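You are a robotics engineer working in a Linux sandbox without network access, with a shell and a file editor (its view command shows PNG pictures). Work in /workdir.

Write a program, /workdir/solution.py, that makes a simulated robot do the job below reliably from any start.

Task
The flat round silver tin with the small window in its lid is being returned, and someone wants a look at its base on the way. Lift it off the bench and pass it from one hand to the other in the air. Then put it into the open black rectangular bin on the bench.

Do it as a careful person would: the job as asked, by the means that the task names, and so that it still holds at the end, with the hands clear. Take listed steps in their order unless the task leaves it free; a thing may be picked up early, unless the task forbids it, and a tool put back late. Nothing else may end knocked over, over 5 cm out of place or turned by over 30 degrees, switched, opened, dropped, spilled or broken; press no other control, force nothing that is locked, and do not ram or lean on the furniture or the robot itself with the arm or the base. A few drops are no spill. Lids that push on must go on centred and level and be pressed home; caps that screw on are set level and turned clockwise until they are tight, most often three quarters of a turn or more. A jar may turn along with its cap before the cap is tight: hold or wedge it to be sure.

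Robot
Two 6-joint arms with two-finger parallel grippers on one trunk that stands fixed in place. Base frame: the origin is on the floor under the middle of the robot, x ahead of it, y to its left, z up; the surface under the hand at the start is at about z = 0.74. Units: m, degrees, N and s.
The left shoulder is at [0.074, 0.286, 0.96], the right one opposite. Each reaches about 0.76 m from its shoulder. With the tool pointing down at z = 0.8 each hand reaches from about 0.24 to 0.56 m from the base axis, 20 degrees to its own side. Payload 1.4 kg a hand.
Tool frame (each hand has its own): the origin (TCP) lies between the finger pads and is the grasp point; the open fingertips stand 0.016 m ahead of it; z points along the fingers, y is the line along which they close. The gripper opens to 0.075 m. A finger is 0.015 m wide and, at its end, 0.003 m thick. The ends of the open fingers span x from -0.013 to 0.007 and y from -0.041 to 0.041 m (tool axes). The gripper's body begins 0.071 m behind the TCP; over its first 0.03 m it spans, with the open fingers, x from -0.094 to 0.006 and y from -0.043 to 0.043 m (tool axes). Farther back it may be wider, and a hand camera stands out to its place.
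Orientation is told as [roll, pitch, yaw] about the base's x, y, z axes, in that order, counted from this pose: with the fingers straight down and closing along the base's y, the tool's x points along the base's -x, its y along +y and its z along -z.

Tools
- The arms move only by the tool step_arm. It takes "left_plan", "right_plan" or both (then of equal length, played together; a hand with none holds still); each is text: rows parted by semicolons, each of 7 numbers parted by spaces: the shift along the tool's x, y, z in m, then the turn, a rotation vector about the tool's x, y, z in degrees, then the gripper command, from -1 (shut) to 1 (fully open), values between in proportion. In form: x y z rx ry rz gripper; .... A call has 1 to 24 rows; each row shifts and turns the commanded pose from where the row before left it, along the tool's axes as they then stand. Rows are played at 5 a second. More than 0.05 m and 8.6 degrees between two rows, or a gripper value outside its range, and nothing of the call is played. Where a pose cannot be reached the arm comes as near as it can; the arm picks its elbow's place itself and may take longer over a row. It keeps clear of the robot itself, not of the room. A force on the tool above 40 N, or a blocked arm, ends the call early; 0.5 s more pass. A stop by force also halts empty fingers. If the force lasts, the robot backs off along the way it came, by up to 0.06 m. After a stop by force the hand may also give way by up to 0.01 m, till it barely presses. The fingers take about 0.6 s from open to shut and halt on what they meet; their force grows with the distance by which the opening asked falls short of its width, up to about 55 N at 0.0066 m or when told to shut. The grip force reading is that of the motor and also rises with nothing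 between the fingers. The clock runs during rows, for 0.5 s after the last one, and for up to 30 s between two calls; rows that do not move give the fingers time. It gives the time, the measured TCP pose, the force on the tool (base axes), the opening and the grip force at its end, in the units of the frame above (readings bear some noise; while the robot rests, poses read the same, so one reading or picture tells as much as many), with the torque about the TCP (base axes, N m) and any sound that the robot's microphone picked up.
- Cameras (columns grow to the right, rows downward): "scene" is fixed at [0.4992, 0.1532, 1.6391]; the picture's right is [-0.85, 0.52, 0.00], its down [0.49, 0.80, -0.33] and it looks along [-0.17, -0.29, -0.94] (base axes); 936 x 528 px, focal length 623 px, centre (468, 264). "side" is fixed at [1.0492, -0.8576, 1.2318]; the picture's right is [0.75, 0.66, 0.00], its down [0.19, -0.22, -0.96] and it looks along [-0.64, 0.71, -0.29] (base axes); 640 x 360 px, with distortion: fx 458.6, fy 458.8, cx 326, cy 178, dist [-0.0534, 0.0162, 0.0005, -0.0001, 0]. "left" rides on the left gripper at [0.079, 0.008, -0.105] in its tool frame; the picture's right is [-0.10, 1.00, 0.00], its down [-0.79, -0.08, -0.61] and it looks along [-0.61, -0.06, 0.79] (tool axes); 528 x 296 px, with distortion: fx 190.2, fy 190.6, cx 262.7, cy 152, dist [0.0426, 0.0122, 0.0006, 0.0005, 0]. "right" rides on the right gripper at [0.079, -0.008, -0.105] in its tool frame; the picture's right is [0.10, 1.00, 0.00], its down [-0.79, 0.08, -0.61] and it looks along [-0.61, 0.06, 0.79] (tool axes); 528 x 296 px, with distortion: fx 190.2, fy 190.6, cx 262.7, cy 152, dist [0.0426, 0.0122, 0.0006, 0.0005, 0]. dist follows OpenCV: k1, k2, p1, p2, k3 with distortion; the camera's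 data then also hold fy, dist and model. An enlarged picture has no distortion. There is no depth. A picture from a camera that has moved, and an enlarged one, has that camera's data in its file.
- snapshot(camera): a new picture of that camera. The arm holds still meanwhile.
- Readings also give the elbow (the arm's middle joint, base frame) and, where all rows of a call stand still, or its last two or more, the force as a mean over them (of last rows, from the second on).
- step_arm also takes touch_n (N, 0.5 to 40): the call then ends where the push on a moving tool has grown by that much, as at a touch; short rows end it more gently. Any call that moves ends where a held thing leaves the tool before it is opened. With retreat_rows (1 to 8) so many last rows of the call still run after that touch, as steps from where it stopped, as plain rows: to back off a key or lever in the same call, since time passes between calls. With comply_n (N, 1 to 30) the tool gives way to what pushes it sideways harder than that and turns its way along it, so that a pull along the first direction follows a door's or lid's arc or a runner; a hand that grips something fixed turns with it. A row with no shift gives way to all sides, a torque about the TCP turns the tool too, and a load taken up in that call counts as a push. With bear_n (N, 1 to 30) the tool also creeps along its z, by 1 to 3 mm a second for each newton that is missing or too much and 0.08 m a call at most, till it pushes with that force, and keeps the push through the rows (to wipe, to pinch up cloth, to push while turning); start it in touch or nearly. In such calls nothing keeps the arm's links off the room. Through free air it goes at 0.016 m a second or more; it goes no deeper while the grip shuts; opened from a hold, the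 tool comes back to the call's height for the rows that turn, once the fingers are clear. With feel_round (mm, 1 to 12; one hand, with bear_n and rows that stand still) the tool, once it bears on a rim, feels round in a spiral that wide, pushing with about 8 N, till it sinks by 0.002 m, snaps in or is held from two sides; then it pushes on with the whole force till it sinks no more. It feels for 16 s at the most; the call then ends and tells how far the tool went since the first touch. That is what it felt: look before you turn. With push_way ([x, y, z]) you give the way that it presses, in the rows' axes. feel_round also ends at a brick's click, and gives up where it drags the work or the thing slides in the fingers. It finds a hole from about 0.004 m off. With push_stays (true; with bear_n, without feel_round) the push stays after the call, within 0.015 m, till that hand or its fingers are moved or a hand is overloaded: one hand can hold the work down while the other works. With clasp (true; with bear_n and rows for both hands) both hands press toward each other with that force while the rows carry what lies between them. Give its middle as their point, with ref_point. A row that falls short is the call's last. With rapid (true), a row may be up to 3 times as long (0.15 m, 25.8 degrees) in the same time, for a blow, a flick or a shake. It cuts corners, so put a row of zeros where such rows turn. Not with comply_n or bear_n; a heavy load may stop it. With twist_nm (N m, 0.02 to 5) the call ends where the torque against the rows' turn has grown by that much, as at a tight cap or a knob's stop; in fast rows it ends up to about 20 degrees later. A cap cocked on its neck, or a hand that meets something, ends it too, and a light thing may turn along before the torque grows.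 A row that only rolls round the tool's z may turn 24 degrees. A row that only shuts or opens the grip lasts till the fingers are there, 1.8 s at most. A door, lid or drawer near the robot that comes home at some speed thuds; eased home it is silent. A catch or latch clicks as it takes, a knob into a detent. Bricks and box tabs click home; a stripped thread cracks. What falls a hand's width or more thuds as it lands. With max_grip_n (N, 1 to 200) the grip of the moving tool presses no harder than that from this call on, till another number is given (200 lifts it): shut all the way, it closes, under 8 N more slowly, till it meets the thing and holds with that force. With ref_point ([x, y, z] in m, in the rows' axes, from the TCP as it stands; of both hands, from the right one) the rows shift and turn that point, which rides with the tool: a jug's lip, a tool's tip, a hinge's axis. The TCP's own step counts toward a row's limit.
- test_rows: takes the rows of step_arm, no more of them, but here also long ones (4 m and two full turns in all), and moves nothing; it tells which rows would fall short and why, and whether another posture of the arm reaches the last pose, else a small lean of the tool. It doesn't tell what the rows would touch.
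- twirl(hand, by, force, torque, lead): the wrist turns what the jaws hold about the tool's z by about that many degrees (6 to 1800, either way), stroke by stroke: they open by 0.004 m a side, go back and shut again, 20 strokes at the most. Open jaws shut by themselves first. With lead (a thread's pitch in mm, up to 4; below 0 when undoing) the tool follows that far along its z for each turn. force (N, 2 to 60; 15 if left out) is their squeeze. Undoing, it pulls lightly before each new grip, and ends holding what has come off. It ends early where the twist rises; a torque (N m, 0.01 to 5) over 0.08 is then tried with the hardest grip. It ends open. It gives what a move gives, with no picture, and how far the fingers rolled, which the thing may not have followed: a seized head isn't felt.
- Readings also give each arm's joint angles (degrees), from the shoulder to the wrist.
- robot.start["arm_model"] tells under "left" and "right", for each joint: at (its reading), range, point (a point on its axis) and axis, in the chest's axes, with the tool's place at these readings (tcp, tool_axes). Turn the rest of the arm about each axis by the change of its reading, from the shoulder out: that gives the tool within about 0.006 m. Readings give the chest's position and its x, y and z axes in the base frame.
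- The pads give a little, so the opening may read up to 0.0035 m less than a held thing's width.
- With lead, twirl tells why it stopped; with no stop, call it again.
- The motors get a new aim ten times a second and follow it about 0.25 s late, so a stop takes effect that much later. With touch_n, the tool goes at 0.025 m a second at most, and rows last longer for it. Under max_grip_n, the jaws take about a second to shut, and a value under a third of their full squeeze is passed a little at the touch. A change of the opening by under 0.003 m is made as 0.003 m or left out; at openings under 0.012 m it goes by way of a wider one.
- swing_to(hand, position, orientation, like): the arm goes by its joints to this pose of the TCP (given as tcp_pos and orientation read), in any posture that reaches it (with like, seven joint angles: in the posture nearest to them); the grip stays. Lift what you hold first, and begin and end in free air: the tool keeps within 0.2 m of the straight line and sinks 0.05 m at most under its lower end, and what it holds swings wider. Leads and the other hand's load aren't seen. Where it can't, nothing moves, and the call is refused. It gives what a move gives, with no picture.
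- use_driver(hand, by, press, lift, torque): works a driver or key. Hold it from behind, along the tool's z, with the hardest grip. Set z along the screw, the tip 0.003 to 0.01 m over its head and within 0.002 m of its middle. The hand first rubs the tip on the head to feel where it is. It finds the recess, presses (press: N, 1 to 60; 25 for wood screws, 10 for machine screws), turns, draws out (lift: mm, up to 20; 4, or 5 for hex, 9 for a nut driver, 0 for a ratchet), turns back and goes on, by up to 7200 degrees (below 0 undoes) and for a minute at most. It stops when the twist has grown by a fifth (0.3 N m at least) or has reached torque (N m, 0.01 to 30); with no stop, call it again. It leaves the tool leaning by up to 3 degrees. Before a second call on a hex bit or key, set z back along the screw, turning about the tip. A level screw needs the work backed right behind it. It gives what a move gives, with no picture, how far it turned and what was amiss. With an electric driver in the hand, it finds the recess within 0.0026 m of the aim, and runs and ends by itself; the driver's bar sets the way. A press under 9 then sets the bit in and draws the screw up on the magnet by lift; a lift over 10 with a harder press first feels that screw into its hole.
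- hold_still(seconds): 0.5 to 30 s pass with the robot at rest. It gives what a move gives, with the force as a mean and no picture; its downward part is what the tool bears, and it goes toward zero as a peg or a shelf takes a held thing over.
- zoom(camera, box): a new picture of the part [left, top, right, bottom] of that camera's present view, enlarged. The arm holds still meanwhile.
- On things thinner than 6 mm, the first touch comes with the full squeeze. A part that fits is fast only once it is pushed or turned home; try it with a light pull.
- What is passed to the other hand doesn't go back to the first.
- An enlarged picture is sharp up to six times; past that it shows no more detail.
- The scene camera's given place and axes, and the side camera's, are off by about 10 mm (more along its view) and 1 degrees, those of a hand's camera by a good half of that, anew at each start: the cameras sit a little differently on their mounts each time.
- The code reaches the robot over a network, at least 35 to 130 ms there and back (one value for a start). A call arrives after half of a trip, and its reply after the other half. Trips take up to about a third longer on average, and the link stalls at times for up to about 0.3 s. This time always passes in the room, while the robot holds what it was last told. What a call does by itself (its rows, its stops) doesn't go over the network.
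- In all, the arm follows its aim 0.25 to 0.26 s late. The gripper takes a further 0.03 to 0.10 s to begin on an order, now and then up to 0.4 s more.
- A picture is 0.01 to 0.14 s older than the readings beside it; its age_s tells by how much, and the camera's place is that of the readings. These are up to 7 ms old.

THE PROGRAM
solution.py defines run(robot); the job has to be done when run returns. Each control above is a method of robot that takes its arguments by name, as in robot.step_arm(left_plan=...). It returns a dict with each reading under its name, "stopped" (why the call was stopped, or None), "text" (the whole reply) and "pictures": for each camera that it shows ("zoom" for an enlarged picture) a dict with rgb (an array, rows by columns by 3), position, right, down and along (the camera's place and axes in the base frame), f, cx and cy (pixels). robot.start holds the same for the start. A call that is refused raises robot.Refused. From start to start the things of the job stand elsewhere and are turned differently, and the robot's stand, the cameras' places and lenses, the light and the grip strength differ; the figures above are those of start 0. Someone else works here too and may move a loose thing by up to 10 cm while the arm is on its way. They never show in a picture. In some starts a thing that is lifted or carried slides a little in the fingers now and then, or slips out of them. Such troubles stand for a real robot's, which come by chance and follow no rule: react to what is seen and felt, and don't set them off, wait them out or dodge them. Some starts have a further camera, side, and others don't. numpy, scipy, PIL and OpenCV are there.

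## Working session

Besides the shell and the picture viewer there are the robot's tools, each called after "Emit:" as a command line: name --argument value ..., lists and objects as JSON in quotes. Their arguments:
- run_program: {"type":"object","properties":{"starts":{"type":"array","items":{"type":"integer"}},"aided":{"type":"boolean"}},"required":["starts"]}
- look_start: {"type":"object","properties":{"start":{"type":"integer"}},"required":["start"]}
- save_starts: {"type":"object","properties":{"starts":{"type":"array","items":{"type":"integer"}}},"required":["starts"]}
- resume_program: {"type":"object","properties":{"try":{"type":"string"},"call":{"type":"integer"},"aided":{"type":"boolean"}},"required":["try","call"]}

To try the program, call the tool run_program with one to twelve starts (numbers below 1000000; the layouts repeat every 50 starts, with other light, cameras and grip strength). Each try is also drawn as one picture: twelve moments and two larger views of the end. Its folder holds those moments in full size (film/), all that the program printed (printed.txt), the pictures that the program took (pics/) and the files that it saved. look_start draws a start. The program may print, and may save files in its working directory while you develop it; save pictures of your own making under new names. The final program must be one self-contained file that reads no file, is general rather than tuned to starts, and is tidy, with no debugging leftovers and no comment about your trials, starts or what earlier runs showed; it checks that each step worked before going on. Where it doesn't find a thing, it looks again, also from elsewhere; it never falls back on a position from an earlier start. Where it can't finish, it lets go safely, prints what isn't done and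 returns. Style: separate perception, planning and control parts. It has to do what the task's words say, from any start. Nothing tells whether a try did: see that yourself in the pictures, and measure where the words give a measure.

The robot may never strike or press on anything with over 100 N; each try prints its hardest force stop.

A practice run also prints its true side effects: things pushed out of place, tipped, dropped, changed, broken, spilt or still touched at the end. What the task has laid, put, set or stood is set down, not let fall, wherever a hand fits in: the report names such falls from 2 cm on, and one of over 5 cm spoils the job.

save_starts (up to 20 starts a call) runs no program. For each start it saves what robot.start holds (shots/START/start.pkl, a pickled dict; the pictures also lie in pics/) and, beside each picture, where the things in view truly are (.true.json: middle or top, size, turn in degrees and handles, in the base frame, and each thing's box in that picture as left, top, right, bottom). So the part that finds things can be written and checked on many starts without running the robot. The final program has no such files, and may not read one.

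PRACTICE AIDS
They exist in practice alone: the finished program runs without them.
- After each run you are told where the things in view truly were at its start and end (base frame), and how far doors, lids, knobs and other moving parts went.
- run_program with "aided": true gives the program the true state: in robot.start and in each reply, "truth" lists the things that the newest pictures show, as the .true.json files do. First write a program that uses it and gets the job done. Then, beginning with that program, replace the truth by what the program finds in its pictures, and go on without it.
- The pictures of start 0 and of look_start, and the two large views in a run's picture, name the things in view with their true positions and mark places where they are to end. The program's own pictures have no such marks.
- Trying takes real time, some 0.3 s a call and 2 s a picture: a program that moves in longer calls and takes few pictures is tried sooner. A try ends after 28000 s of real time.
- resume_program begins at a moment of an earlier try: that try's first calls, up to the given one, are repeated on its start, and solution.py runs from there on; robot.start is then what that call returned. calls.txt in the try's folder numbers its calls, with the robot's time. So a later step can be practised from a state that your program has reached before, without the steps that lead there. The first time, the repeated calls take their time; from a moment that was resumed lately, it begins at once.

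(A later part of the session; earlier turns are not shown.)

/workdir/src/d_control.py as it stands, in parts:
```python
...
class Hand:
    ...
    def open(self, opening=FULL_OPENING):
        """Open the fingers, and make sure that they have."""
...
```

```bash
cd /workdir && sed -n 1,420p solution.py
```

```text
"""Lift the silver tin, show its base, pass it to the other hand and lay it in the black bin."""

from dataclasses import dataclass
from itertools import product

import cv2
import numpy as np
from scipy.spatial import cKDTree
from scipy.spatial.transform import Rotation

# Sizes in metres, angles in degrees unless a name says otherwise.
BENCH_Z = 0.74
TIN_RADIUS = 0.033
TIN_HEIGHT = 0.025
WINDOW_RADIUS = 0.0198
BIN_HALF = np.array([0.07, 0.10])
BIN_HEIGHT = 0.07
BIN_WALL = 0.004
BIN_FLOOR = 0.004
FULL_OPENING = 0.075

UP = np.array([0.0, 0.0, 1.0])
POINTING_DOWN = np.diag([-1.0, 1.0, -1.0])


# ======================================================================================
# Geometry
# ======================================================================================

def unit(vectors):
    return vectors / np.linalg.norm(vectors, axis=-1, keepdims=True)


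def turn(axes, angles):
    """Rotation matrix (or a stack of them) from angles about fixed axes, such as "z" or "yz"."""
    return Rotation.from_euler(axes, angles, degrees=True).as_matrix()


def turn_by(vector):
    """Rotation matrix from a rotation vector in degrees."""
    return Rotation.from_rotvec(vector, degrees=True).as_matrix()


def turn_vector(matrix):
    return Rotation.from_matrix(matrix).as_rotvec(degrees=True)


def turn_between(start, end):
    """The smallest rotation that takes one direction to another."""
    return Rotation.align_vectors([end], [start])[0].as_matrix()


def angle_between(a, b):
    return float(np.degrees(np.arccos(np.clip(unit(a) @ unit(b), -1.0, 1.0))))


def bearing(vector):
    return float(np.degrees(np.arctan2(vector[1], vector[0])))


@dataclass(frozen=True)
class Pose:
    """A frame: its origin, and its axes as the columns of a matrix."""

    at: np.ndarray
    axes: np.ndarray

    def __mul__(self, other):
        return Pose(self.outward(other.at), self.axes @ other.axes)

    def inverse(self):
        return Pose(-self.axes.T @ self.at, self.axes.T)

    def outward(self, points):
        """Points of this frame, told in the parent frame."""
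        return np.asarray(points) @ self.axes.T + self.at

    def inward(self, points):
        """Points of the parent frame, told in this frame."""
        return (np.asarray(points) - self.at) @ self.axes

    def shifted(self, shift):
        return Pose(self.at + shift, self.axes)

    def turned(self, rotation):
        """Turned about its own axes."""
        return Pose(self.at, self.axes @ rotation)

    def nudged(self, change):
        """Shifted by change[:3] and turned about its origin by change[3:], in the parent's axes."""
        return Pose(self.at + change[:3], turn_by(change[3:]) @ self.axes)

    def toward(self, other, share):
        swing = turn_vector(other.axes @ self.axes.T)
        return self.nudged(share * np.r_[other.at - self.at, swing])

    def gap_to(self, other):
        """Distance and angle to another pose."""
        swing = turn_vector(other.axes @ self.axes.T)
        return float(np.linalg.norm(other.at - self.at)), float(np.linalg.norm(swing))


def upright(x, y, z, yaw=0.0):
    return Pose(np.array([x, y, z], float), turn("z", yaw))


def turn_about(pivot, rotation):
    """The pose that turns things about this point."""
    return Pose(pivot - rotation @ pivot, rotation)


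def median_pose(poses):
    """The middle one of poses that lie near each other, taken for each shift and turn by itself."""
    first = poses[0]
    changes = [np.r_[pose.at - first.at, turn_vector(pose.axes @ first.axes.T)] for pose in poses]
    return first.nudged(np.median(changes, axis=0))


# ======================================================================================
# Perception
# ======================================================================================

# The outline of one finger as its hand camera sees it: tool axes, mm, y counted from the pad.
FINGER_BACK = np.array([(6.5, 2.4, 13), (6.5, 3.9, 5), (6.5, 5.6, -5), (6.5, 7.7, -15),
                        (6.5, 12.1, -25), (6.5, 16.3, -35), (6.5, 20.5, -45), (6.5, 23.2, -52)]) / 1000
FINGER_FRONT = np.array([(-8, 0.8, 13), (-14, 0.6, 6), (-22, 0.8, -3), (-31, 1.5, -13),
                         (-40, 2.1, -23), (-50, 3.0, -33)]) / 1000
FINGER_TIP = np.array([6.5, 1.0, 12.7]) / 1000
ALONG_Y = np.array([0.0, 1.0, 0.0])
TONES = np.array([[1 / 3, 1 / 3, 1 / 3], [2, -1, -1], [0, 1.5, -1.5]], np.float32).T
ANY_TONE, BRIGHTNESS, WOOD_TONE = np.zeros(3), np.array([1.0, 0.0, 0.0]), np.array([0.0, 2.0, 0.0])
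FAINT_EDGE = 0.1
FIXED_CAMERA_SLANT = 1.0
HAND_CAMERA_SLANT = 5.0
FAR_ASKEW = 9.0


def camera_pose(picture):
    axes = np.array([picture["right"], picture["down"], picture["along"]], float).T
    return Pose(np.array(picture["position"], float), Rotation.from_matrix(axes).as_matrix())


class View:
    """A picture with its camera's pose."""

    def __init__(self, picture, pose):
        self.pose = pose
        self.focal = np.array([picture["f"], picture.get("fy", picture["f"])])
        self.centre = np.array([picture["cx"], picture["cy"]]) - 0.5
        self.distortion = picture.get("dist")
        self.colours = cv2.GaussianBlur(picture["rgb"].astype(np.float32), (0, 0), 0.8) + 15
        self.hidden = np.zeros(self.colours.shape[:2], np.uint8)

    def pixels(self, points):
        local = self.pose.inward(points)
        depth = np.maximum(local[..., 2], 0.01)
        x, y = local[..., 0] / depth, local[..., 1] / depth
        if self.distortion is not None:
            k1, k2, p1, p2, k3 = self.distortion
            r2 = np.minimum(x * x + y * y, 4.0)
            bulge = 1 + r2 * (k1 + r2 * (k2 + r2 * k3))
            x, y = (x * bulge + 2 * p1 * x * y + p2 * (r2 + 2 * x * x),
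                    y * bulge + 2 * p2 * x * y + p1 * (r2 + 2 * y * y))
        return np.stack([x, y], axis=-1) * self.focal + self.centre

    def pixels_per_metre(self, point):
        return self.focal[0] / np.linalg.norm(point - self.pose.at)

    def near(self, places):
        """Those of these places that are near enough for the things of the job to be told from others."""
        return places[self.focal[0] / np.linalg.norm(places - self.pose.at, axis=1) > 330]

    def hide(self, points):
        """Mark the part of the picture that a convex body with these corners covers."""
        hull = cv2.convexHull(np.round(self.pixels(points)).astype(np.int32))
        cv2.fillConvexPoly(self.hidden, hull, 1)
        cv2.polylines(self.hidden, [hull], True, 1, thickness=5)

    def hide_gripper(self, tool, opening):
        finger = np.vstack([FINGER_BACK, FINGER_FRONT, [(0.0065, 0, -0.06), (-0.093, 0.003, -0.06)]])
        for side in (1, -1):
            self.hide(tool.outward((finger + ALONG_Y * opening / 2) * [1, side, 1]))
        reach = opening / 2 + 0.028
        self.hide(tool.outward([(x, y, z) for x in (0.008, -0.093) for y in (-reach, reach)
                                for z in (-0.054, -0.13)]))

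    def read(self, pixels):
        """The colours at these pixels, and whether each is in plain sight."""
        flat = pixels.reshape(-1, 2).astype(np.float32)
        rows = np.resize(flat, (len(flat) // 4096 + 1, 4096, 2))
        colours = cv2.remap(self.colours, rows, None, cv2.INTER_LINEAR, borderMode=cv2.BORDER_REPLICATE)
        hidden = cv2.remap(self.hidden, rows, None, cv2.INTER_NEAREST, borderValue=1)
        return (colours.reshape(-1, 3)[:len(flat)].reshape(pixels.shape[:-1] + (3,)),
                hidden.reshape(-1)[:len(flat)].reshape(pixels.shape[:-1]) == 0)

    def tones(self, pixels):
        """As `read`, but as log brightness, redness and yellowness, which the light changes little."""
        colours, in_sight = self.read(pixels)
        return np.log(colours) @ TONES, in_sight

    def tones_at(self, points):
        return self.tones(self.pixels(points))


@dataclass
class Outline:
    """Edge points of a thing. `rising` points to the side of an edge that has more of the tone `cue`."""

    points: np.ndarray
    tangents: np.ndarray
    rising: np.ndarray
    cue: np.ndarray

    @staticmethod
    def of(points, tangents, rising=0.0, cue=ANY_TONE):
        return Outline(*np.broadcast_arrays(np.asarray(points, float), tangents, rising, cue))

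    @staticmethod
    def of_line(start, end, count, rising=0.0, cue=ANY_TONE):
        shares = (np.arange(count)[:, None] + 0.5) / count
        return Outline.of(start + shares * (end - start), unit(end - start), rising, cue)

    @staticmethod
    def joined(parts):
        return Outline(*(np.vstack([getattr(part, name) for part in parts])
                         for name in ("points", "tangents", "rising", "cue")))

    def where(self, wanted):
        return Outline(self.points[wanted], self.tangents[wanted], self.rising[wanted], self.cue[wanted])


@dataclass
class Sighting:
    """Where a thing was seen, the share of its outline in sight and the share of that which fits."""

    pose: Pose
    in_sight: float
    fitting: float


def edge_directions(view, pose, outline):
    """The outline's pixels, with the directions along it and across it (to the rising side)."""
    pixels = view.pixels(pose.outward(outline.points))
    along = unit(view.pixels(pose.outward(outline.points + 1e-4 * outline.tangents)) - pixels + 1e-12)
    across = np.stack([-along[:, 1], along[:, 0]], axis=-1)
    rising = view.pixels(pose.outward(outline.points + 1e-4 * outline.rising)) - pixels
    return pixels, along, np.where((rising * across).sum(axis=1, keepdims=True) < 0, -across, across)


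def nearby_edges(view, pose, outline, reach):
    """For each outline point, its few best edges: how many pixels off they lie and how clear they are."""
    pixels, along, across = edge_directions(view, pose, outline)
    offsets = np.arange(-np.ceil(reach) - 1.25, np.ceil(reach) + 1.3, 0.25)
    line = pixels[:, None] + offsets[:, None] * across[:, None]
    colours = np.mean([view.read(line + aside * along[:, None])[0] for aside in (-1.5, 0, 1.5)], axis=0)
    steps = np.log(colours[:, 8:] / colours[:, :-8]) @ TONES
    linear = (colours[:, 8:] - colours[:, :-8]).mean(axis=2) / colours.mean(axis=(1, 2))[:, None]
    steps[..., 0] = linear
    strength = np.where(outline.cue.any(axis=1)[:, None], np.einsum("pkt,pt->pk", steps, outline.cue),
                        np.linalg.norm(steps, axis=2))
    middle = np.maximum(strength[:, 1:-1], 0)
    peaks = middle * (middle >= strength[:, 2:]) * (middle > strength[:, :-2]) * view.read(line[:, 5:-5])[1]
    best = np.argsort(-peaks, axis=1)[:, :6]
    peaks = np.take_along_axis(peaks, best, axis=1)
    return offsets[5:-5][best], peaks ** 2 / (peaks ** 2 + FAINT_EDGE ** 2)


def best_step(slopes, offsets, clearness, changes, reach, tries):
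    """The step in the fitted values that lays most outline points on edges, sought from many beginnings."""
    size = slopes.shape[1]
    narrowing = np.linalg.cholesky(np.linalg.inv(np.eye(size) + 0.5 * slopes.T @ slopes / len(slopes) / reach ** 2))
    steps = np.random.default_rng(0).normal(size=(tries, size)) @ narrowing.T
    steps[0] = 0
    for blur in np.r_[np.geomspace(max(reach / 3, 0.8), 0.8, 8), 0.8]:
        misses = offsets - (steps @ slopes.T)[..., None]
        pulls = clearness / (1 + (misses / blur) ** 2) ** 2
        chosen = pulls.argmax(axis=2)[..., None]
        weights = np.take_along_axis(pulls, chosen, axis=2)[..., 0] / (2 * blur ** 2)
        aims = np.take_along_axis(np.broadcast_to(offsets, misses.shape), chosen, axis=2)[..., 0]
        stiffness = (slopes.T * weights[:, None]) @ slopes + np.eye(size)
        steps = np.linalg.solve(stiffness, ((weights * aims) @ slopes - changes)[..., None])[..., 0]
    support = (clearness / (1 + (offsets - (steps @ slopes.T)[..., None]) ** 2)).max(axis=2).sum(axis=1)
    return steps[np.argmax(support - ((changes + steps) ** 2).sum(axis=1))]


def fit_outline(view, place, outline_from, spread, reach):
    """Robust fit of a thing's outline to the edges within `reach` pixels of it.

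    `place` gives the thing's pose for a vector of changes whose likely sizes are `spread`;
    `outline_from` gives its outline for the camera's position in the thing's frame.
    """
    changes = np.zeros(len(spread))
    for window, tries in ((reach, 150), (reach / 2, 60), (3.0, 20), (2.0, 1)):
        pose = place(changes * spread)
        outline = outline_from(pose.inward(view.pose.at))
        pixels, _, across = edge_directions(view, pose, outline)
        slopes = np.stack([
            ((view.pixels(place((changes + 0.01 * step) * spread).outward(outline.points)) - pixels)
             * across).sum(axis=1) / 0.01 for step in np.eye(len(spread))], axis=1)
        changes += best_step(slopes, *nearby_edges(view, pose, outline, max(window, 2.0)), changes, window, tries)
    pose = place(changes * spread)
    outline = outline_from(pose.inward(view.pose.at))
    offsets, clearness = nearby_edges(view, pose, outline, 2.0)
    in_sight = view.tones_at(pose.outward(outline.points))[1]
    fits = in_sight & ((np.abs(offsets) <= 1.25) & (clearness > 0.3)).any(axis=1)
    return Sighting(pose, float(in_sight.mean()), float(fits.sum() / max(in_sight.sum(), 1)))


def grid(*ranges):
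    return np.stack(np.meshgrid(*ranges, indexing="ij"), axis=-1).reshape(-1, len(ranges))


def best_apart(scores, places, apart, count):
    """Indices of the highest scores whose places lie some way from each other."""
    scores, chosen = scores.copy(), []
    while len(chosen) < count and len(scores) and scores.max() > 0:
        chosen.append(int(scores.argmax()))
        scores[np.linalg.norm(places - places[chosen[-1]], axis=1) < apart] = 0
    return chosen


def best_of(options):
    """Of pairs of a score and a choice, the best choice, or None if there are none."""
    return max(options, key=lambda option: option[0])[1] if options else None


def mean_where(values, wanted):
    return (values * wanted).sum(axis=-1) / np.maximum(wanted.sum(axis=-1), 1)


# ---- The hand camera's place on its gripper ------------------------------------------

def finger_outline(opening, side):
    """The edges of the finger on this side (1 or -1) of the tool's y."""
    back, front, tip = ((points + ALONG_Y * opening / 2) * [1, side, 1]
                        for points in (FINGER_BACK, FINGER_FRONT, FINGER_TIP))
    lines = [Outline.of_line(a, b, 3) for corners in (back, front) for a, b in zip(corners, corners[1:])]
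    return Outline.joined([*lines, Outline.of([tip] * 3, ALONG_Y)])


def find_mount(picture, nominal, opening):
    """The hand camera's true pose in the tool frame, from the fingers in its picture."""
    view = View(picture, Pose(np.zeros(3), np.eye(3)))
    outline = Outline.joined([finger_outline(opening, side) for side in (1, -1)])
    normals = edge_directions(view, nominal.inverse(), outline)[2]
    shifts = grid(np.arange(-13, 13.1), np.arange(-13.5, 14, 1.5), np.arange(-26, 27, 2.0)) / 1000
    pixels = view.pixels(nominal.inward(outline.points) - shifts[:, None])
    steps = np.linalg.norm(view.tones(pixels + 1.5 * normals)[0] - view.tones(pixels - 1.5 * normals)[0], axis=2)
    rough = nominal.shifted(nominal.axes @ shifts[np.argmax((steps / (steps + 0.15)).mean(axis=1))])
    fit = fit_outline(view, lambda change: rough.nudged(change).inverse(), lambda _: outline,
                      np.array([0.006] * 3 + [0.5] * 3), 3.5)
    return fit.pose.inverse() if fit.fitting > 0.6 else nominal


# ---- The tin: its frame lies in its middle, with z out of the face that is seen --------

def spokes(count):
    angles = np.arange(count) * 2 * np.pi / count
    return np.stack([np.cos(angles), np.sin(angles), np.zeros(count)], axis=1)


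def tin_hull(tin):
    return tin.outward(np.vstack([TIN_RADIUS * spokes(16) + side * UP * TIN_HEIGHT / 2 for side in (1, -1)]))


def face_outline(with_window):
    out, top = spokes(48), UP * TIN_HEIGHT / 2
    along = np.cross(UP, out)
    parts = [Outline.of(TIN_RADIUS * out + top, along, -out, BRIGHTNESS)]
    if with_window:
        parts.append(Outline.of(WINDOW_RADIUS * out[::2] + top, along[::2], out[::2], BRIGHTNESS))
    return Outline.joined(parts)


def tin_likeness(view, places, axes, with_window):
    """How much the picture looks like the tin's top face at each of these places (at most 1)."""
    out, top = spokes(16), UP * TIN_HEIGHT / 2
    probes = np.vstack([0.025 * out, 0.041 * out, 0.012 * out[::2], 0.005 * out[::4]]) + top
    tones, in_sight = view.tones_at(places[:, None] + probes @ axes.T)
    face, around, middle = np.split(tones[..., 0], [16, 32], axis=1)
    face_seen, around_seen, middle_seen = np.split(in_sight, [16, 32], axis=1)
    level = mean_where(face, face_seen)[:, None]
    stands_out = mean_where(np.tanh((face - around) / 0.25), face_seen & around_seen)
    uneven = mean_where(np.minimum(np.abs(face - level), 0.25), face_seen)
    colour = np.abs(mean_where(tones[:, :16, 1], face_seen)) + np.abs(mean_where(tones[:, :16, 2], face_seen))
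    window = np.tanh(mean_where(level - middle, middle_seen) / 0.25)
    score = (0.6 * stands_out + 0.4 * window if with_window else stands_out) - 1.5 * uneven - 0.3 * colour
    return score * ((face_seen & around_seen).mean(axis=1) > 0.4)


def fit_tin(view, rough, outline_from, spread, reach):
    """Fit the tin's place and tilt; its turn about its own axis stays as in `rough`."""
    return fit_outline(view, lambda change: rough * upright(0, 0, 0).nudged(np.r_[change, 0.0]),
                       outline_from, spread, reach)


def find_tin(view, places, slant, with_window):
    """The tin lying within about `slant` degrees of level near one of these places, or None."""
    places = places[view.tones_at(places)[1]]
    if len(places) == 0:
        return None
    found = []
    for index in best_apart(tin_likeness(view, places, np.eye(3), with_window), places, 0.02, 6):
        fit = fit_tin(view, upright(*places[index]), lambda _: face_outline(with_window),
                      np.array([0.02] * 3 + [slant] * 2), 0.007 * view.pixels_per_metre(places[index]))
        likeness = tin_likeness(view, fit.pose.at[None], fit.pose.axes, with_window)[0]
        if fit.fitting > 0.72 and fit.in_sight > 0.5 and likeness + fit.fitting > (1.25 if with_window else 1.4):
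            found.append((likeness + fit.fitting, fit.pose))
    return best_of(found)


def body_outline(camera):
    """All edges of the tin that a camera at this place in its frame can see."""
    out = spokes(48)
    along = np.cross(UP, out)
    facing = out @ camera > TIN_RADIUS
    parts = []
    for side in (1, -1):
        face = side * UP * TIN_HEIGHT / 2
        slope = side * unit(camera - face)[2]
```

```bash
cd /workdir && python3 - <<'E'
from PIL import Image, ImageDraw
import glob,os
names=['037_right','040_left','044_left','046_left','048_left','057_left','063_left','067_left','069_left','081_left','085_left','089_left']
W,H=528,296
im=Image.new('RGB',(W*3,H*4))
for i,n in enumerate(names):
    p=Image.open(f'runs/045_start913/pics/{n}.png').convert('RGB').resize((W,H))
    ImageDraw.Draw(p).text((5,5),n,fill=(255,255,0))
    im.paste(p,((i%3)*W,(i//3)*H))
im.save('/tmp/m913.png')
E
```

```text
(no output)
```

View /tmp/m913.png

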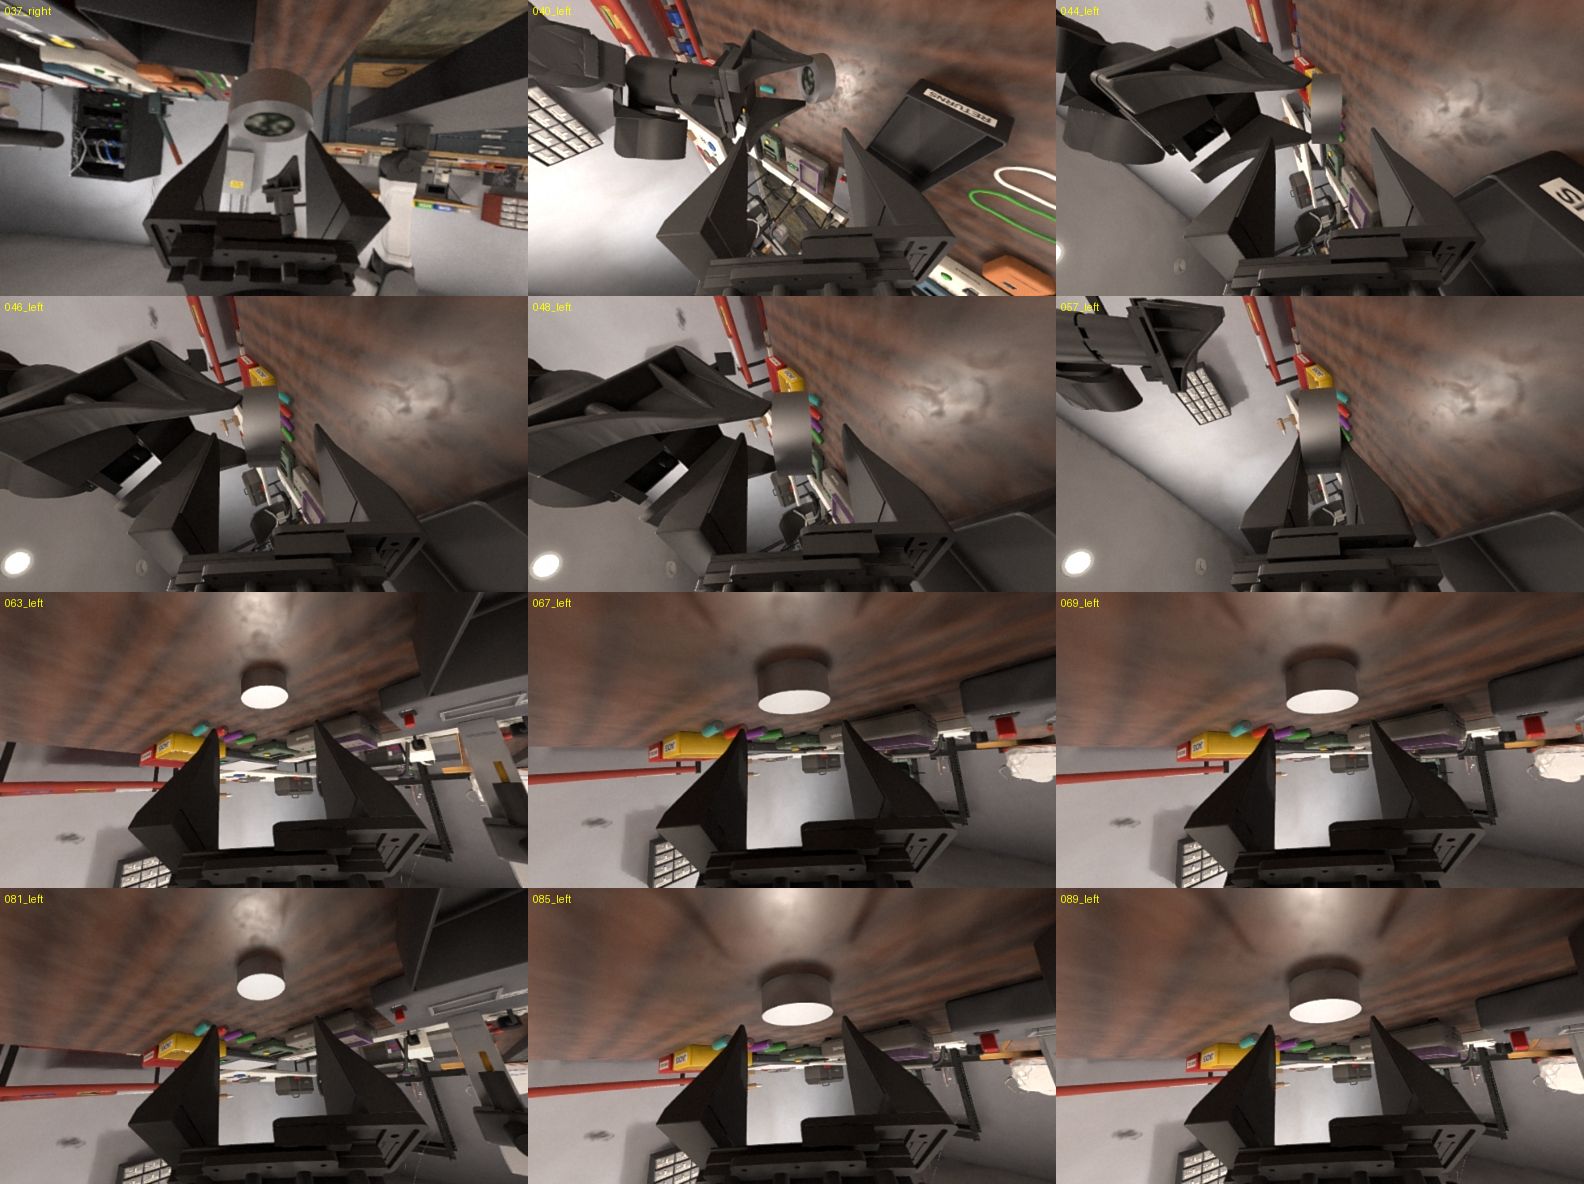

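```bash
cd /workdir && sed -n 880,1450p solution.py
```

```text
        way = Receiving(giver.own(Pose(np.array([x, y, 0.93]), turn("yz", [-20, yaw]))), giver.own(RECEIVING_GRIP))
        slack = min(giver.least_slack([way.tin * held.inverse()]),
                    taker.least_slack([way.overlook(), way.grip(IN_LINE), way.grip()]))
        aside = beyond_walls(bin_pose.inward(way.tin.at))
        options.append((300 * shortfall(slack, 0.045) + 40 * shortfall(aside, 0.07) + 0.01 * abs(yaw - 80) - y, way))
    return cheapest(options)


# ---- Laying down ----------------------------------------------------------------------

LOOKING_DISTANCE = 0.17
RIM_DISTANCE = 0.09
BIN_SPOTS = grid(np.arange(-0.04, 0.041, 0.005), np.arange(-0.072, 0.073, 0.008), [BIN_FLOOR])
# Roll and lean of the hand. Leaning round a tin that is held by its faces lifts the fingers' wedges over the rim.
HAND_TURNS = [(0, 0), *product((-90, 90), (0, 11, 22))]


@dataclass
class Placing:
    """A way to set the tin down: the tool in the bin's frame at the touch, and its way in and out."""

    tool: Pose
    way_out: np.ndarray
    opening: float

    def station(self, bin_pose, distance):
        return bin_pose * self.tool.shifted(distance * self.way_out)


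def resting_height(slant):
    """Height of the tin's middle when it stands on its edge, `slant` degrees from lying flat."""
    return TIN_RADIUS * np.sin(np.radians(slant)) + TIN_HEIGHT / 2 * np.cos(np.radians(slant))


def plan_placing(arm, bin_pose, spots, held, grip_width, present):
    """The reachable way to one of the `spots` (in the bin's frame) that is clear of the walls, or None.

    It leaves the tin as flat as it can, and of like ways it takes the one nearest to the `present`
    tool pose. The hand stays on the robot's side of the bin's far edge, where tall things may stand.
    """
    opening = min(grip_width + 0.03, FULL_OPENING)
    body = np.vstack([hand_points(opening), tin_hull(held)])
    radial = bearing(bin_pose.at - arm.base)
    far_edge = bin_pose.outward(BIN_CORNERS)[:, 0].max()
    options = []
    for swing, tilt, (roll, lean) in product(range(-70, 71, 10), range(0, 56, 5), HAND_TURNS):
        world_axes = turn("yz", [-tilt, radial + swing]) @ POINTING_DOWN @ turn("yz", [-lean, roll])
        slant = angle_between(world_axes @ held.axes[:, 2], UP)
        if slant > 62:
            continue
        axes = bin_pose.axes.T @ world_axes
        way_out = unit(UP - axes[:, 2])
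        ats = spots + resting_height(slant) * UP - axes @ held.at
        slack = np.min([arm.slack(bin_pose.outward(ats + distance * way_out),
                                  np.broadcast_to(world_axes, (len(ats), 3, 3)))
                        for distance in (0, RIM_DISTANCE, LOOKING_DISTANCE)], axis=0)
        ats, slack = ats[slack > 0.002], slack[slack > 0.002]
        if len(ats) == 0:
            continue
        points = np.vstack([body @ axes.T + distance * way_out for distance in (0, 0.015, 0.03, 0.05)])
        low = points[points[:, 2] + ats[0, 2] < BIN_HEIGHT + 0.025]
        room = wall_room(ats[:, None] + low, spots[0]).min(axis=1)
        behind = far_edge - bin_pose.outward(ats + 0.05 * way_out)[:, 0] - (body @ world_axes.T)[:, 0].max()
        costs = (0.06 * slant + 0.012 * abs(swing) + 0.005 * present.gap_to(Pose(present.at, world_axes))[1]
                 + 300 * shortfall(slack, 0.018) + 150 * shortfall(room, 0.022) + 500 * shortfall(room, 0.012)
                 + 100 * shortfall(behind, 0.04) * (far_edge > 0.6))
        best = int(costs.argmin())
        options.append((costs[best], Placing(Pose(ats[best], axes), way_out, opening)))
    return cheapest(options)


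def plan_overview(arm, bin_pose, station, in_sight):
    """A reachable pose near `station`, and no nearer to the other hand, with the bin well in the camera's sight.

    `in_sight` tells of points in the tool frame whether the camera sees them past the fingers and the tin.
    """
    rim = np.vstack([np.linspace(start, end, 6, endpoint=False) for start, end, _ in BIN_SIDES])
    surroundings = bin_pose.outward(np.vstack([scale * rim for scale in (1.0, 1.25, 1.5)]) + UP * BIN_HEIGHT)
    farthest_across = max(arm.own(station).at[1], 0.1)
    options = []
    shifts = grid([-0.04, 0.0], [-0.08, -0.04, 0.0, 0.04, 0.08], [0.0, 0.04])
    for shift, swing in product(shifts, grid(range(-24, 25, 8), range(0, 41, 10))):
        pose = station.turned(turn("xy", swing)).shifted(shift)
        if arm.own(pose).at[1] <= farthest_across:
            cost = (20 * (1 - in_sight(pose.inward(surroundings)).mean()) + 15 * np.linalg.norm(shift)
                    + 0.04 * np.linalg.norm(swing) + 2000 * shortfall(arm.least_slack([pose]), 0.012))
            options.append((cost, pose))
    return cheapest(options)


# ======================================================================================
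# Control
# ======================================================================================

ROWS_PER_CALL = 24
ROW_SHIFT = 0.04
ROW_TURN = 7.5
WRIST_PLAY = 3.0
CORRECTION = 0.01
GRIP_FORCE = 35
CLEAR_HEIGHT = BENCH_Z + BIN_HEIGHT + 0.07


class Setback(Exception):
    """A step did not work out, but may on another attempt."""


class Impasse(Exception):
    """The job can't be finished."""


def evenly_along(path, pace):
    """Poses along `path` (a function of 0 to 1) that lie one row apart at this share of full speed."""
    shares = np.linspace(0, 1, 25)
    poses = [path(share) for share in shares]
    gaps = np.array([a.gap_to(b) for a, b in zip(poses, poses[1:])])
    rows = np.r_[0, np.cumsum((gaps / [ROW_SHIFT, ROW_TURN]).max(axis=1) / pace + 1e-9)]
    marks = np.linspace(0, rows[-1], int(rows[-1]) + 2)
    return [path(share) for share in np.interp(marks, rows, shares)]


class Hand:
    """One arm with its gripper and camera. `held` is the tin's pose in the tool frame, or None."""

    def __init__(self, robot, side):
        self.robot, self.side = robot, side
        self.arm = Kinematics(robot.start, side)
        self.asked_opening = FULL_OPENING
        self.held = None
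        self.held_width = 0.0
        self._take_readings(robot.start)
        picture = robot.start["pictures"][side]
        self.told_mount = self.reading.inverse() * camera_pose(picture)
        self.mount = find_mount(picture, self.told_mount, self.opening)

    @property
    def pose(self):
        return self.reading.turned(self.arm.skew)

    @property
    def wrist(self):
        return self.pose.outward(self.arm.wrist_in_tool)

    def _take_readings(self, reply):
        self.reading = Pose(np.array(reply[f"{self.side}_tcp_pos"]),
                            turn("xyz", reply[f"{self.side}_orientation"]) @ POINTING_DOWN)
        self.opening = reply[f"{self.side}_grip_width"]
        if self.held is not None and self.opening < 0.6 * self.held_width:
            self.held = None
            raise Setback(f"the tin slipped out of the {self.side} hand")

    def _play(self, poses, **limits):
        """Lead the tool from the first of these poses through the others."""
        poses = [pose.turned(self.arm.skew.T) for pose in poses]
        grip = 2 * self.asked_opening / FULL_OPENING - 1
        rows = [" ".join(f"{value:.5f}" for value in (*step.at, *turn_vector(step.axes), grip))
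                for step in (a.inverse() * b for a, b in zip(poses, poses[1:]))]
        for first in range(0, len(rows), ROWS_PER_CALL):
            plan = "; ".join(rows[first:first + ROWS_PER_CALL])
            reply = self.robot.step_arm(**{f"{self.side}_plan": plan}, **limits)
            self._take_readings(reply)
            if reply["stopped"]:
                self.wait(1.5)
                raise Setback(f"the {self.side} arm {reply['stopped']}")

    def wait(self, seconds):
        self._take_readings(self.robot.hold_still(seconds=seconds))

    def slide(self, goal, pace=1.0):
        """Move in a straight line."""
        start = self.pose
        self._play(evenly_along(lambda share: start.toward(goal, share), pace))

    def settle(self, goal, within, pace=1.0, corrections=3):
        """Slide to `goal`, and make up for what the soft joints fall short unless something is in the way.

        Corrections are short, since stuck joints come loose with a jump, and leave out small turns.
        Tells how far the command has got ahead of the tool.
        """
        distance, angle = self.pose.gap_to(goal)
        overreach = np.zeros(3)
        for longest in [np.inf] + [CORRECTION] * corrections:
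            if distance < within and angle < WRIST_PLAY:
                break
            aim = self.pose.toward(goal, 1.0 if distance < longest else longest / distance).at
            self.slide(Pose(aim, goal.axes if angle > WRIST_PLAY else self.pose.axes), pace)
            distance, angle = self.pose.gap_to(goal)
            overreach += aim - self.pose.at
            if distance > 0.035:
                break
        if distance > within + 0.01 or angle > 10:
            raise Setback(f"the {self.side} hand can't get to where it is needed")
        return overreach

    def travel(self, goal, within=0.02):
        """Move through free air with all joints turning evenly, which keeps them in range."""
        distance, angle = self.pose.gap_to(goal)
        if distance > within or angle > 5:
            start, end = self.arm.joints(self.pose), self.arm.joints(goal)
            self._play(evenly_along(lambda share: self.arm.pose(start + share * (end - start)), 1.0))
        distance, angle = self.pose.gap_to(goal)
        if distance > within or angle > 5:
            self.settle(goal, within)

    def rise(self):
        """Go straight up till the hand, with what it holds, is well above what stands on the bench."""
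        body = OPEN_HAND if self.held is None else np.vstack([OPEN_HAND, tin_hull(self.held)])
        missing = CLEAR_HEIGHT - self.pose.outward(body)[:, 2].min()
        if missing > 0.015:
            self.slide(self.pose.shifted(missing * UP), 0.7)

    def park(self):
        self.rise()
        if self.held is None:
            self.asked_opening = FULL_OPENING
        self.travel(self.arm.own(REST), 0.03)

    def open(self, opening=FULL_OPENING):
        """Open the fingers, and make sure that they have."""
        self.held, self.asked_opening = None, opening
        for _ in range(3):
            self._play([self.pose] * 2)
            if self.opening > opening - 0.004:
                return
        raise Setback(f"the {self.side} hand doesn't open")

    def grasp(self, held, width):
        """Shut the fingers on the tin, which should then be this wide and sit about as in `held`."""
        self.asked_opening = 0.0
        self._play([self.pose] * 2, max_grip_n=GRIP_FORCE)
        self.wait(0.5)
        if not -0.0055 < self.opening - width < 0.003:
            self.open()
            raise Setback(f"the {self.side} hand missed the tin")
        self.held, self.held_width = Pose(held.at * [1, 0, 1], held.axes), self.opening

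    def look(self):
        """A picture from the hand's camera; it also tells anew how a held tin sits."""
        picture = self.robot.snapshot(camera=self.side)["pictures"][self.side]
        self.reading = camera_pose(picture) * self.told_mount.inverse()
        view = View(picture, self.pose * self.mount)
        view.hide_gripper(self.pose, self.opening)
        if self.held is not None:
            self.held = find_held_tin(view, self.pose, self.held) or self.held
            view.hide(tin_hull(self.pose * self.held))
        return view

    def level_by(self, seen):
        """Learn the tool's skew from a thing that truly stands level; tell where that thing then is."""
        in_tool = self.pose.inverse() * seen
        self.arm.skew = self.reading.axes.T @ turn_between(seen.axes[:, 2], UP) @ self.pose.axes
        return self.pose * in_tool


# ======================================================================================
# The job
# ======================================================================================

ATTEMPTS = 12
PICKS_IN_A_ROW = 3
# A hand camera that is some degrees off its reading sees the bench this much higher or lower.
SEEMING_HEIGHTS = (-0.03, -0.015, 0.0, 0.015, 0.03)
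ANY_YAW = np.arange(0, 180, 7.5)


class Job:
    """The steps in their order. After a setback it goes on from wherever the tin then is."""

    def __init__(self, robot):
        self.robot = robot
        self.hands = [Hand(robot, side) for side in ("right", "left")]
        self.bin = None
        self.free_spots = []
        self.dead_ends = []
        self.vain_picks = dict.fromkeys(self.hands, 0)
        self.lid_up = True
        self.lifted = self.shown = self.placed = False
        self.taker = None

    @property
    def holder(self):
        return next((hand for hand in self.hands if hand.held is not None), None)

    def do(self):
        if self.persist(self.carry_on, ATTEMPTS):
            print("Done: the tin was passed from hand to hand and lies in the bin.")
        else:
            self.persist(self.draw_back, 3)
            self.tell_what_is_left()

    def persist(self, work, attempts):
        """Take the work up again after each setback; tell whether it got done."""
        for _ in range(attempts):
            try:
                work()
                return True
            except (Setback, self.robot.Refused) as setback:
                print(f"Setback: {setback}.")
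            except Impasse as impasse:
                print(f"Can't go on: {impasse}.")
                break
        return False

    def carry_on(self):
        if self.holder is None:
            tin_at = self.survey()
            self.placed = self.taker is not None and lies_in(self.bin, tin_at)
            if not self.placed:
                self.pick_up(tin_at)
        if not self.placed:
            if not self.shown:
                self.show_base()
            if self.taker is None:
                self.pass_over()
            self.put_in_bin()
        self.park()

    def park(self):
        for hand in self.hands:
            hand.park()

    # ---- Looking --------------------------------------------------------------------

    def views(self):
        """Pictures of the bench from one place after another, each with how far it may be out of level."""
        self.park()
        for camera in ("scene", "side"):
            if camera in self.robot.start["pictures"]:
                picture = self.robot.snapshot(camera=camera)["pictures"][camera]
                yield View(picture, camera_pose(picture)), FIXED_CAMERA_SLANT
        for hand in self.hands:
            for lookout in LOOKOUTS:
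                hand.travel(hand.arm.own(lookout))
                yield hand.look(), HAND_CAMERA_SLANT
            hand.park()

    def spot_tin(self, view, places, slant):
        """The tin lying flat near one of these places, or None. Once handled, it may lie on its lid."""
        for lid_up in (True, False) if self.lifted else (True,):
            tin = find_tin(view, places, slant, lid_up)
            if tin:
                self.lid_up = lid_up
                return tin
        return None

    def survey(self):
        """Find the bin and, unless a hand holds it, the tin; tell roughly where the tin lies."""
        places = bench_places(0.005, TIN_HEIGHT / 2)
        for dead_end in self.dead_ends:
            places = places[np.linalg.norm(places - dead_end, axis=1) > 0.06]
        bin_pose = tin_at = None
        for view, slant in self.views():
            seen = bin_pose is None and find_bin(view, view.near(bench_places(0.01, 0.0)), ANY_YAW, slant)
            if seen:
                self.bin = bin_pose = upright(*on_bench(view, seen.at, 0.0), bearing(seen.axes[:, 0]))
            if self.holder is None and tin_at is None:
                seen = self.spot_tin(view, view.near(places), slant)
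                tin_at = on_bench(view, seen.at, TIN_HEIGHT / 2) if seen else None
            if bin_pose and (self.holder or tin_at is not None):
                return tin_at
        raise Impasse("no tin is to be seen lying within reach" if bin_pose else "the bin is nowhere to be seen")

    def dead_end(self, place, why):
        """A setback after which the tin is no longer sought at this place."""
        self.dead_ends.append(place)
        return Setback(why)

    # ---- Picking up -----------------------------------------------------------------

    def choose_hand(self, tin_at):
        """A hand that reaches the tin, with its way to it.

        Where one hand keeps failing, the other gets a turn; but once passed, the tin stays with the taker.
        """
        def rank(hand):
            detour = np.linalg.norm(tin_at - hand.arm.base) - np.linalg.norm(self.bin.at - hand.arm.base)
            return self.vain_picks[hand] // PICKS_IN_A_ROW, detour

        for hand in [self.taker] if self.taker else sorted(self.hands, key=rank):
            pick = plan_pick(hand.arm, tin_at, self.bin, [], rough=True)
            if pick:
                return hand, pick
        raise self.dead_end(tin_at, "what looks like the tin lies out of reach")

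    def size_up(self, hand, pick, rough):
        """From the overlook, or else from beside it, tell where the tin truly lies and how to take it."""
        for aside in ([0.0, 0.0, 0.0], [-0.02, 0.05, 0.03], [-0.02, -0.05, 0.03]):
            hand.travel(pick.overlook(rough).shifted(turn("z", pick.heading) @ aside))
            view = hand.look()
            seen = self.spot_tin(view, places_near(rough, 0.13, 0.005, SEEMING_HEIGHTS), HAND_CAMERA_SLANT)
            if seen:
                break
        else:
            raise self.dead_end(rough, "the tin is not where it was seen")
        clutter = seen.inward(find_clutter(view, seen))
        tin = hand.level_by(seen)
        if np.linalg.norm(tin.at - rough) < 0.05:
            self.bin = self.bin.shifted(tin.at - rough)
        pick = plan_pick(hand.arm, tin.at, self.bin, tin.outward(clutter))
        if pick is None:
            raise Setback("there is no way to the tin")
        return tin.at, pick

    def line_up(self, hand, pick, tin_at):
        """Hover before the tin till two looks agree on where it lies; tell where that is."""
        for glance in range(4):
            hand.settle(pick.hover(tin_at), 0.003, 0.7)
            seen = find_tin(hand.look(), places_near(tin_at, 0.02, 0.004), HAND_CAMERA_SLANT, self.lid_up)
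            if seen is None or np.linalg.norm(seen.at - tin_at) > 0.02:
                break
            before, tin_at = tin_at, hand.level_by(seen).at
            if glance > 0 and np.linalg.norm(tin_at - before) < 0.003:
                return tin_at
            hand.wait(0.5)
        raise Setback("the tin has moved")

    def pick_up(self, rough):
        hand, pick = self.choose_hand(rough)
        self.vain_picks[hand] += 1
        for other in self.hands:
            if other is not hand:
                other.park()
        tin_at, pick = self.size_up(hand, pick, rough)
        hand.travel(pick.overlook(tin_at))
        tin_at = self.line_up(hand, pick, tin_at)
        hand.settle(pick.grip(tin_at), 0.004, 0.25, corrections=5)
        hand.grasp(hand.pose.inverse() * upright(*tin_at, pick.heading), 2 * TIN_RADIUS)
        self.lifted, self.vain_picks[hand] = True, 0
        self.free_spots = [tin_at * [1, 1, 0] + UP * BENCH_Z]
        hand.slide(hand.pose.shifted(0.04 * UP), 0.5)
        hand.slide(pick.overlook(tin_at), 0.7)
        hand.look()

    # ---- Showing and passing --------------------------------------------------------

    def show_base(self):
        hand = self.holder
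        hand.rise()
        if self.lid_up:
            hand.travel(plan_showing(hand.arm, hand.held))
        hand.wait(2.0)
        self.shown = True

    def receive(self, giver, taker, way):
        """Bring the taking hand to the tin, looking again on the way, and shut it there."""
        taker.travel(way.overlook())
        seen = find_offered_tin(taker.look(), way.tin, giver.held, 0.04)
        if seen:
            # From afar, the taker's skew spoils its view along the lid as much as the readings are off.
            way.tin = Pose(way.tin.outward(way.tin.inward(seen.at) * [0.5, 0.5, 1.0]), way.tin.axes)
        taker.slide(way.grip(IN_LINE))
        try:
            for short, reach, pace in ((0.045, 0.03, 0.4), (0.015, 0.02, 0.4), (0.003, 0.015, 0.25)):
                taker.settle(way.grip(short), 0.006, pace)
                way.tin = find_offered_tin(taker.look(), way.tin, giver.held, reach) or way.tin
            taker.settle(way.grip(), 0.003, 0.25)
            taker.grasp(Pose(taker.pose.inward(way.tin.at), way.in_tin.axes.T), TIN_HEIGHT)
        except Setback:
            taker.open()
            taker.slide(way.grip(IN_LINE), 0.5)
            raise

    def pass_over(self):
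        giver = self.holder
        taker = next(hand for hand in self.hands if hand is not giver)
        taker.park()
        giver.wait(0.5)
        way = plan_passing(giver.arm, taker.arm, giver.held, self.bin)
        giver.travel(way.tin * giver.held.inverse())
        giver.look()
        giver.wait(0.5)
        way.tin = giver.pose * giver.held
        self.free_spots.append(way.tin.at * [1, 1, 0] + UP * BENCH_Z)
        self.receive(giver, taker, way)
        self.taker = taker
        away = (giver.pose * giver.held).axes @ [-0.06, 0.0, 0.04]
        giver.open()
        giver.slide(giver.pose.shifted(away), 0.5)
        giver.park()
        taker.wait(0.5)

    # ---- Putting down ---------------------------------------------------------------

    def plan_way_down(self, hand, spots):
        placing = plan_placing(hand.arm, self.bin, spots, hand.held, hand.opening, hand.pose)
        if placing is None:
            raise Setback("there is no way to set the tin down")
        return placing

    def spot_bin(self, view, wrist=None):
        """The bin in a hand camera's view: about where it was last seen, else farther off, else None."""
        yaw = bearing(self.bin.axes[:, 0])
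        for reach, yaws in ((0.05, np.arange(-8, 9, 4)), (0.13, np.arange(-45, 46, 7.5))):
            seen = find_bin(view, places_near(self.bin.at, reach, 0.01), yaw + yaws, HAND_CAMERA_SLANT, wrist)
            if seen:
                return seen
        return None

    def sight_bin(self, hand):
        """From where all of the bin is in sight, or else from higher up, learn where it stands for this hand."""
        self.bin = self.bin.shifted((BENCH_Z - self.bin.at[2]) * UP)
        view, tool = hand.look(), hand.pose
        station = self.plan_way_down(hand, BIN_SPOTS).station(self.bin, LOOKING_DISTANCE)
        overview = plan_overview(hand.arm, self.bin, station, lambda points: view.tones_at(tool.outward(points))[1])
        hand.travel(overview)
        seen = self.spot_bin(hand.look(), hand.wrist)
        if seen is None:
            hand.slide(hand.pose.shifted(np.array([-0.02, 0.0, 0.06])))
            seen = self.spot_bin(hand.look(), hand.wrist)
        if seen is None:
            self.survey()
            raise Setback("the bin was not where it had been seen")
        self.bin = hand.level_by(seen)

    def close_in(self, hand, placing):
        """Come down to just over the rim, looking on the way; no single look decides where the bin stands."""
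        sightings = [self.bin]
        for distance in (RIM_DISTANCE + 0.05, RIM_DISTANCE + 0.025, RIM_DISTANCE):
            hand.settle(placing.station(self.bin, distance), 0.005, 0.7)
            seen = self.spot_bin(hand.look())
            if seen is None:
                continue
            if self.bin.gap_to(seen)[0] > 0.04:
                raise Setback("the bin is not where it was a moment ago")
            sightings.append(hand.level_by(seen))
            self.bin = median_pose(sightings)

    def set_down(self, hand, placing, doubt):
        """Lower the tin onto ground whose height is in `doubt` by so much, let it go and draw the hand out."""
        hand.settle(placing.station(self.bin, RIM_DISTANCE), 0.003, 0.7)
        hand.settle(placing.station(self.bin, 0.03), 0.005, 0.35, corrections=2)
        overreach = hand.settle(placing.station(self.bin, 0).shifted(-0.004 * UP), doubt, 0.15, corrections=1)
        hand.slide(hand.pose.shifted(-0.6 * overreach), 0.5)
        hand.open(placing.opening)
        hand.slide(placing.station(self.bin, 0.05), 0.2)
        hand.slide(placing.station(self.bin, LOOKING_DISTANCE), 0.6)

    def put_in_bin(self):
        hand = self.holder
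        hand.rise()
        self.sight_bin(hand)
        placing = self.plan_way_down(hand, BIN_SPOTS)
        hand.travel(placing.station(self.bin, LOOKING_DISTANCE))
        self.close_in(hand, placing)
        self.set_down(hand, placing, 0.008)
        view = hand.look()
        bin_pose = self.spot_bin(view)
        tin = bin_pose and self.spot_tin(view, bin_pose.outward(BIN_SPOTS + UP * TIN_HEIGHT / 2), HAND_CAMERA_SLANT)
        if tin is None or not lies_in(bin_pose, tin.at):
            raise Setback("the tin is not yet seen in the bin")
        self.placed = True

    def draw_back(self):
        """Lay a held tin on a free part of the bench, and take the hands away."""
        self.park()
        hand = self.holder
        if hand:
            placing = self.plan_way_down(hand, self.bin.inward(self.free_spots))
            hand.travel(placing.station(self.bin, LOOKING_DISTANCE))
            self.set_down(hand, placing, 0.022)
            hand.park()

    def tell_what_is_left(self):
        steps = {"lifting the tin": self.lifted, "showing its base": self.shown,
                 "passing it to the other hand": self.taker is not None,
                 "putting it in the bin": self.placed, "letting it go": self.holder is None}
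        print("Not done:", ", ".join(step for step, done in steps.items() if not done) or "drawing the hands back")


def run(robot):
    Job(robot).do()
```

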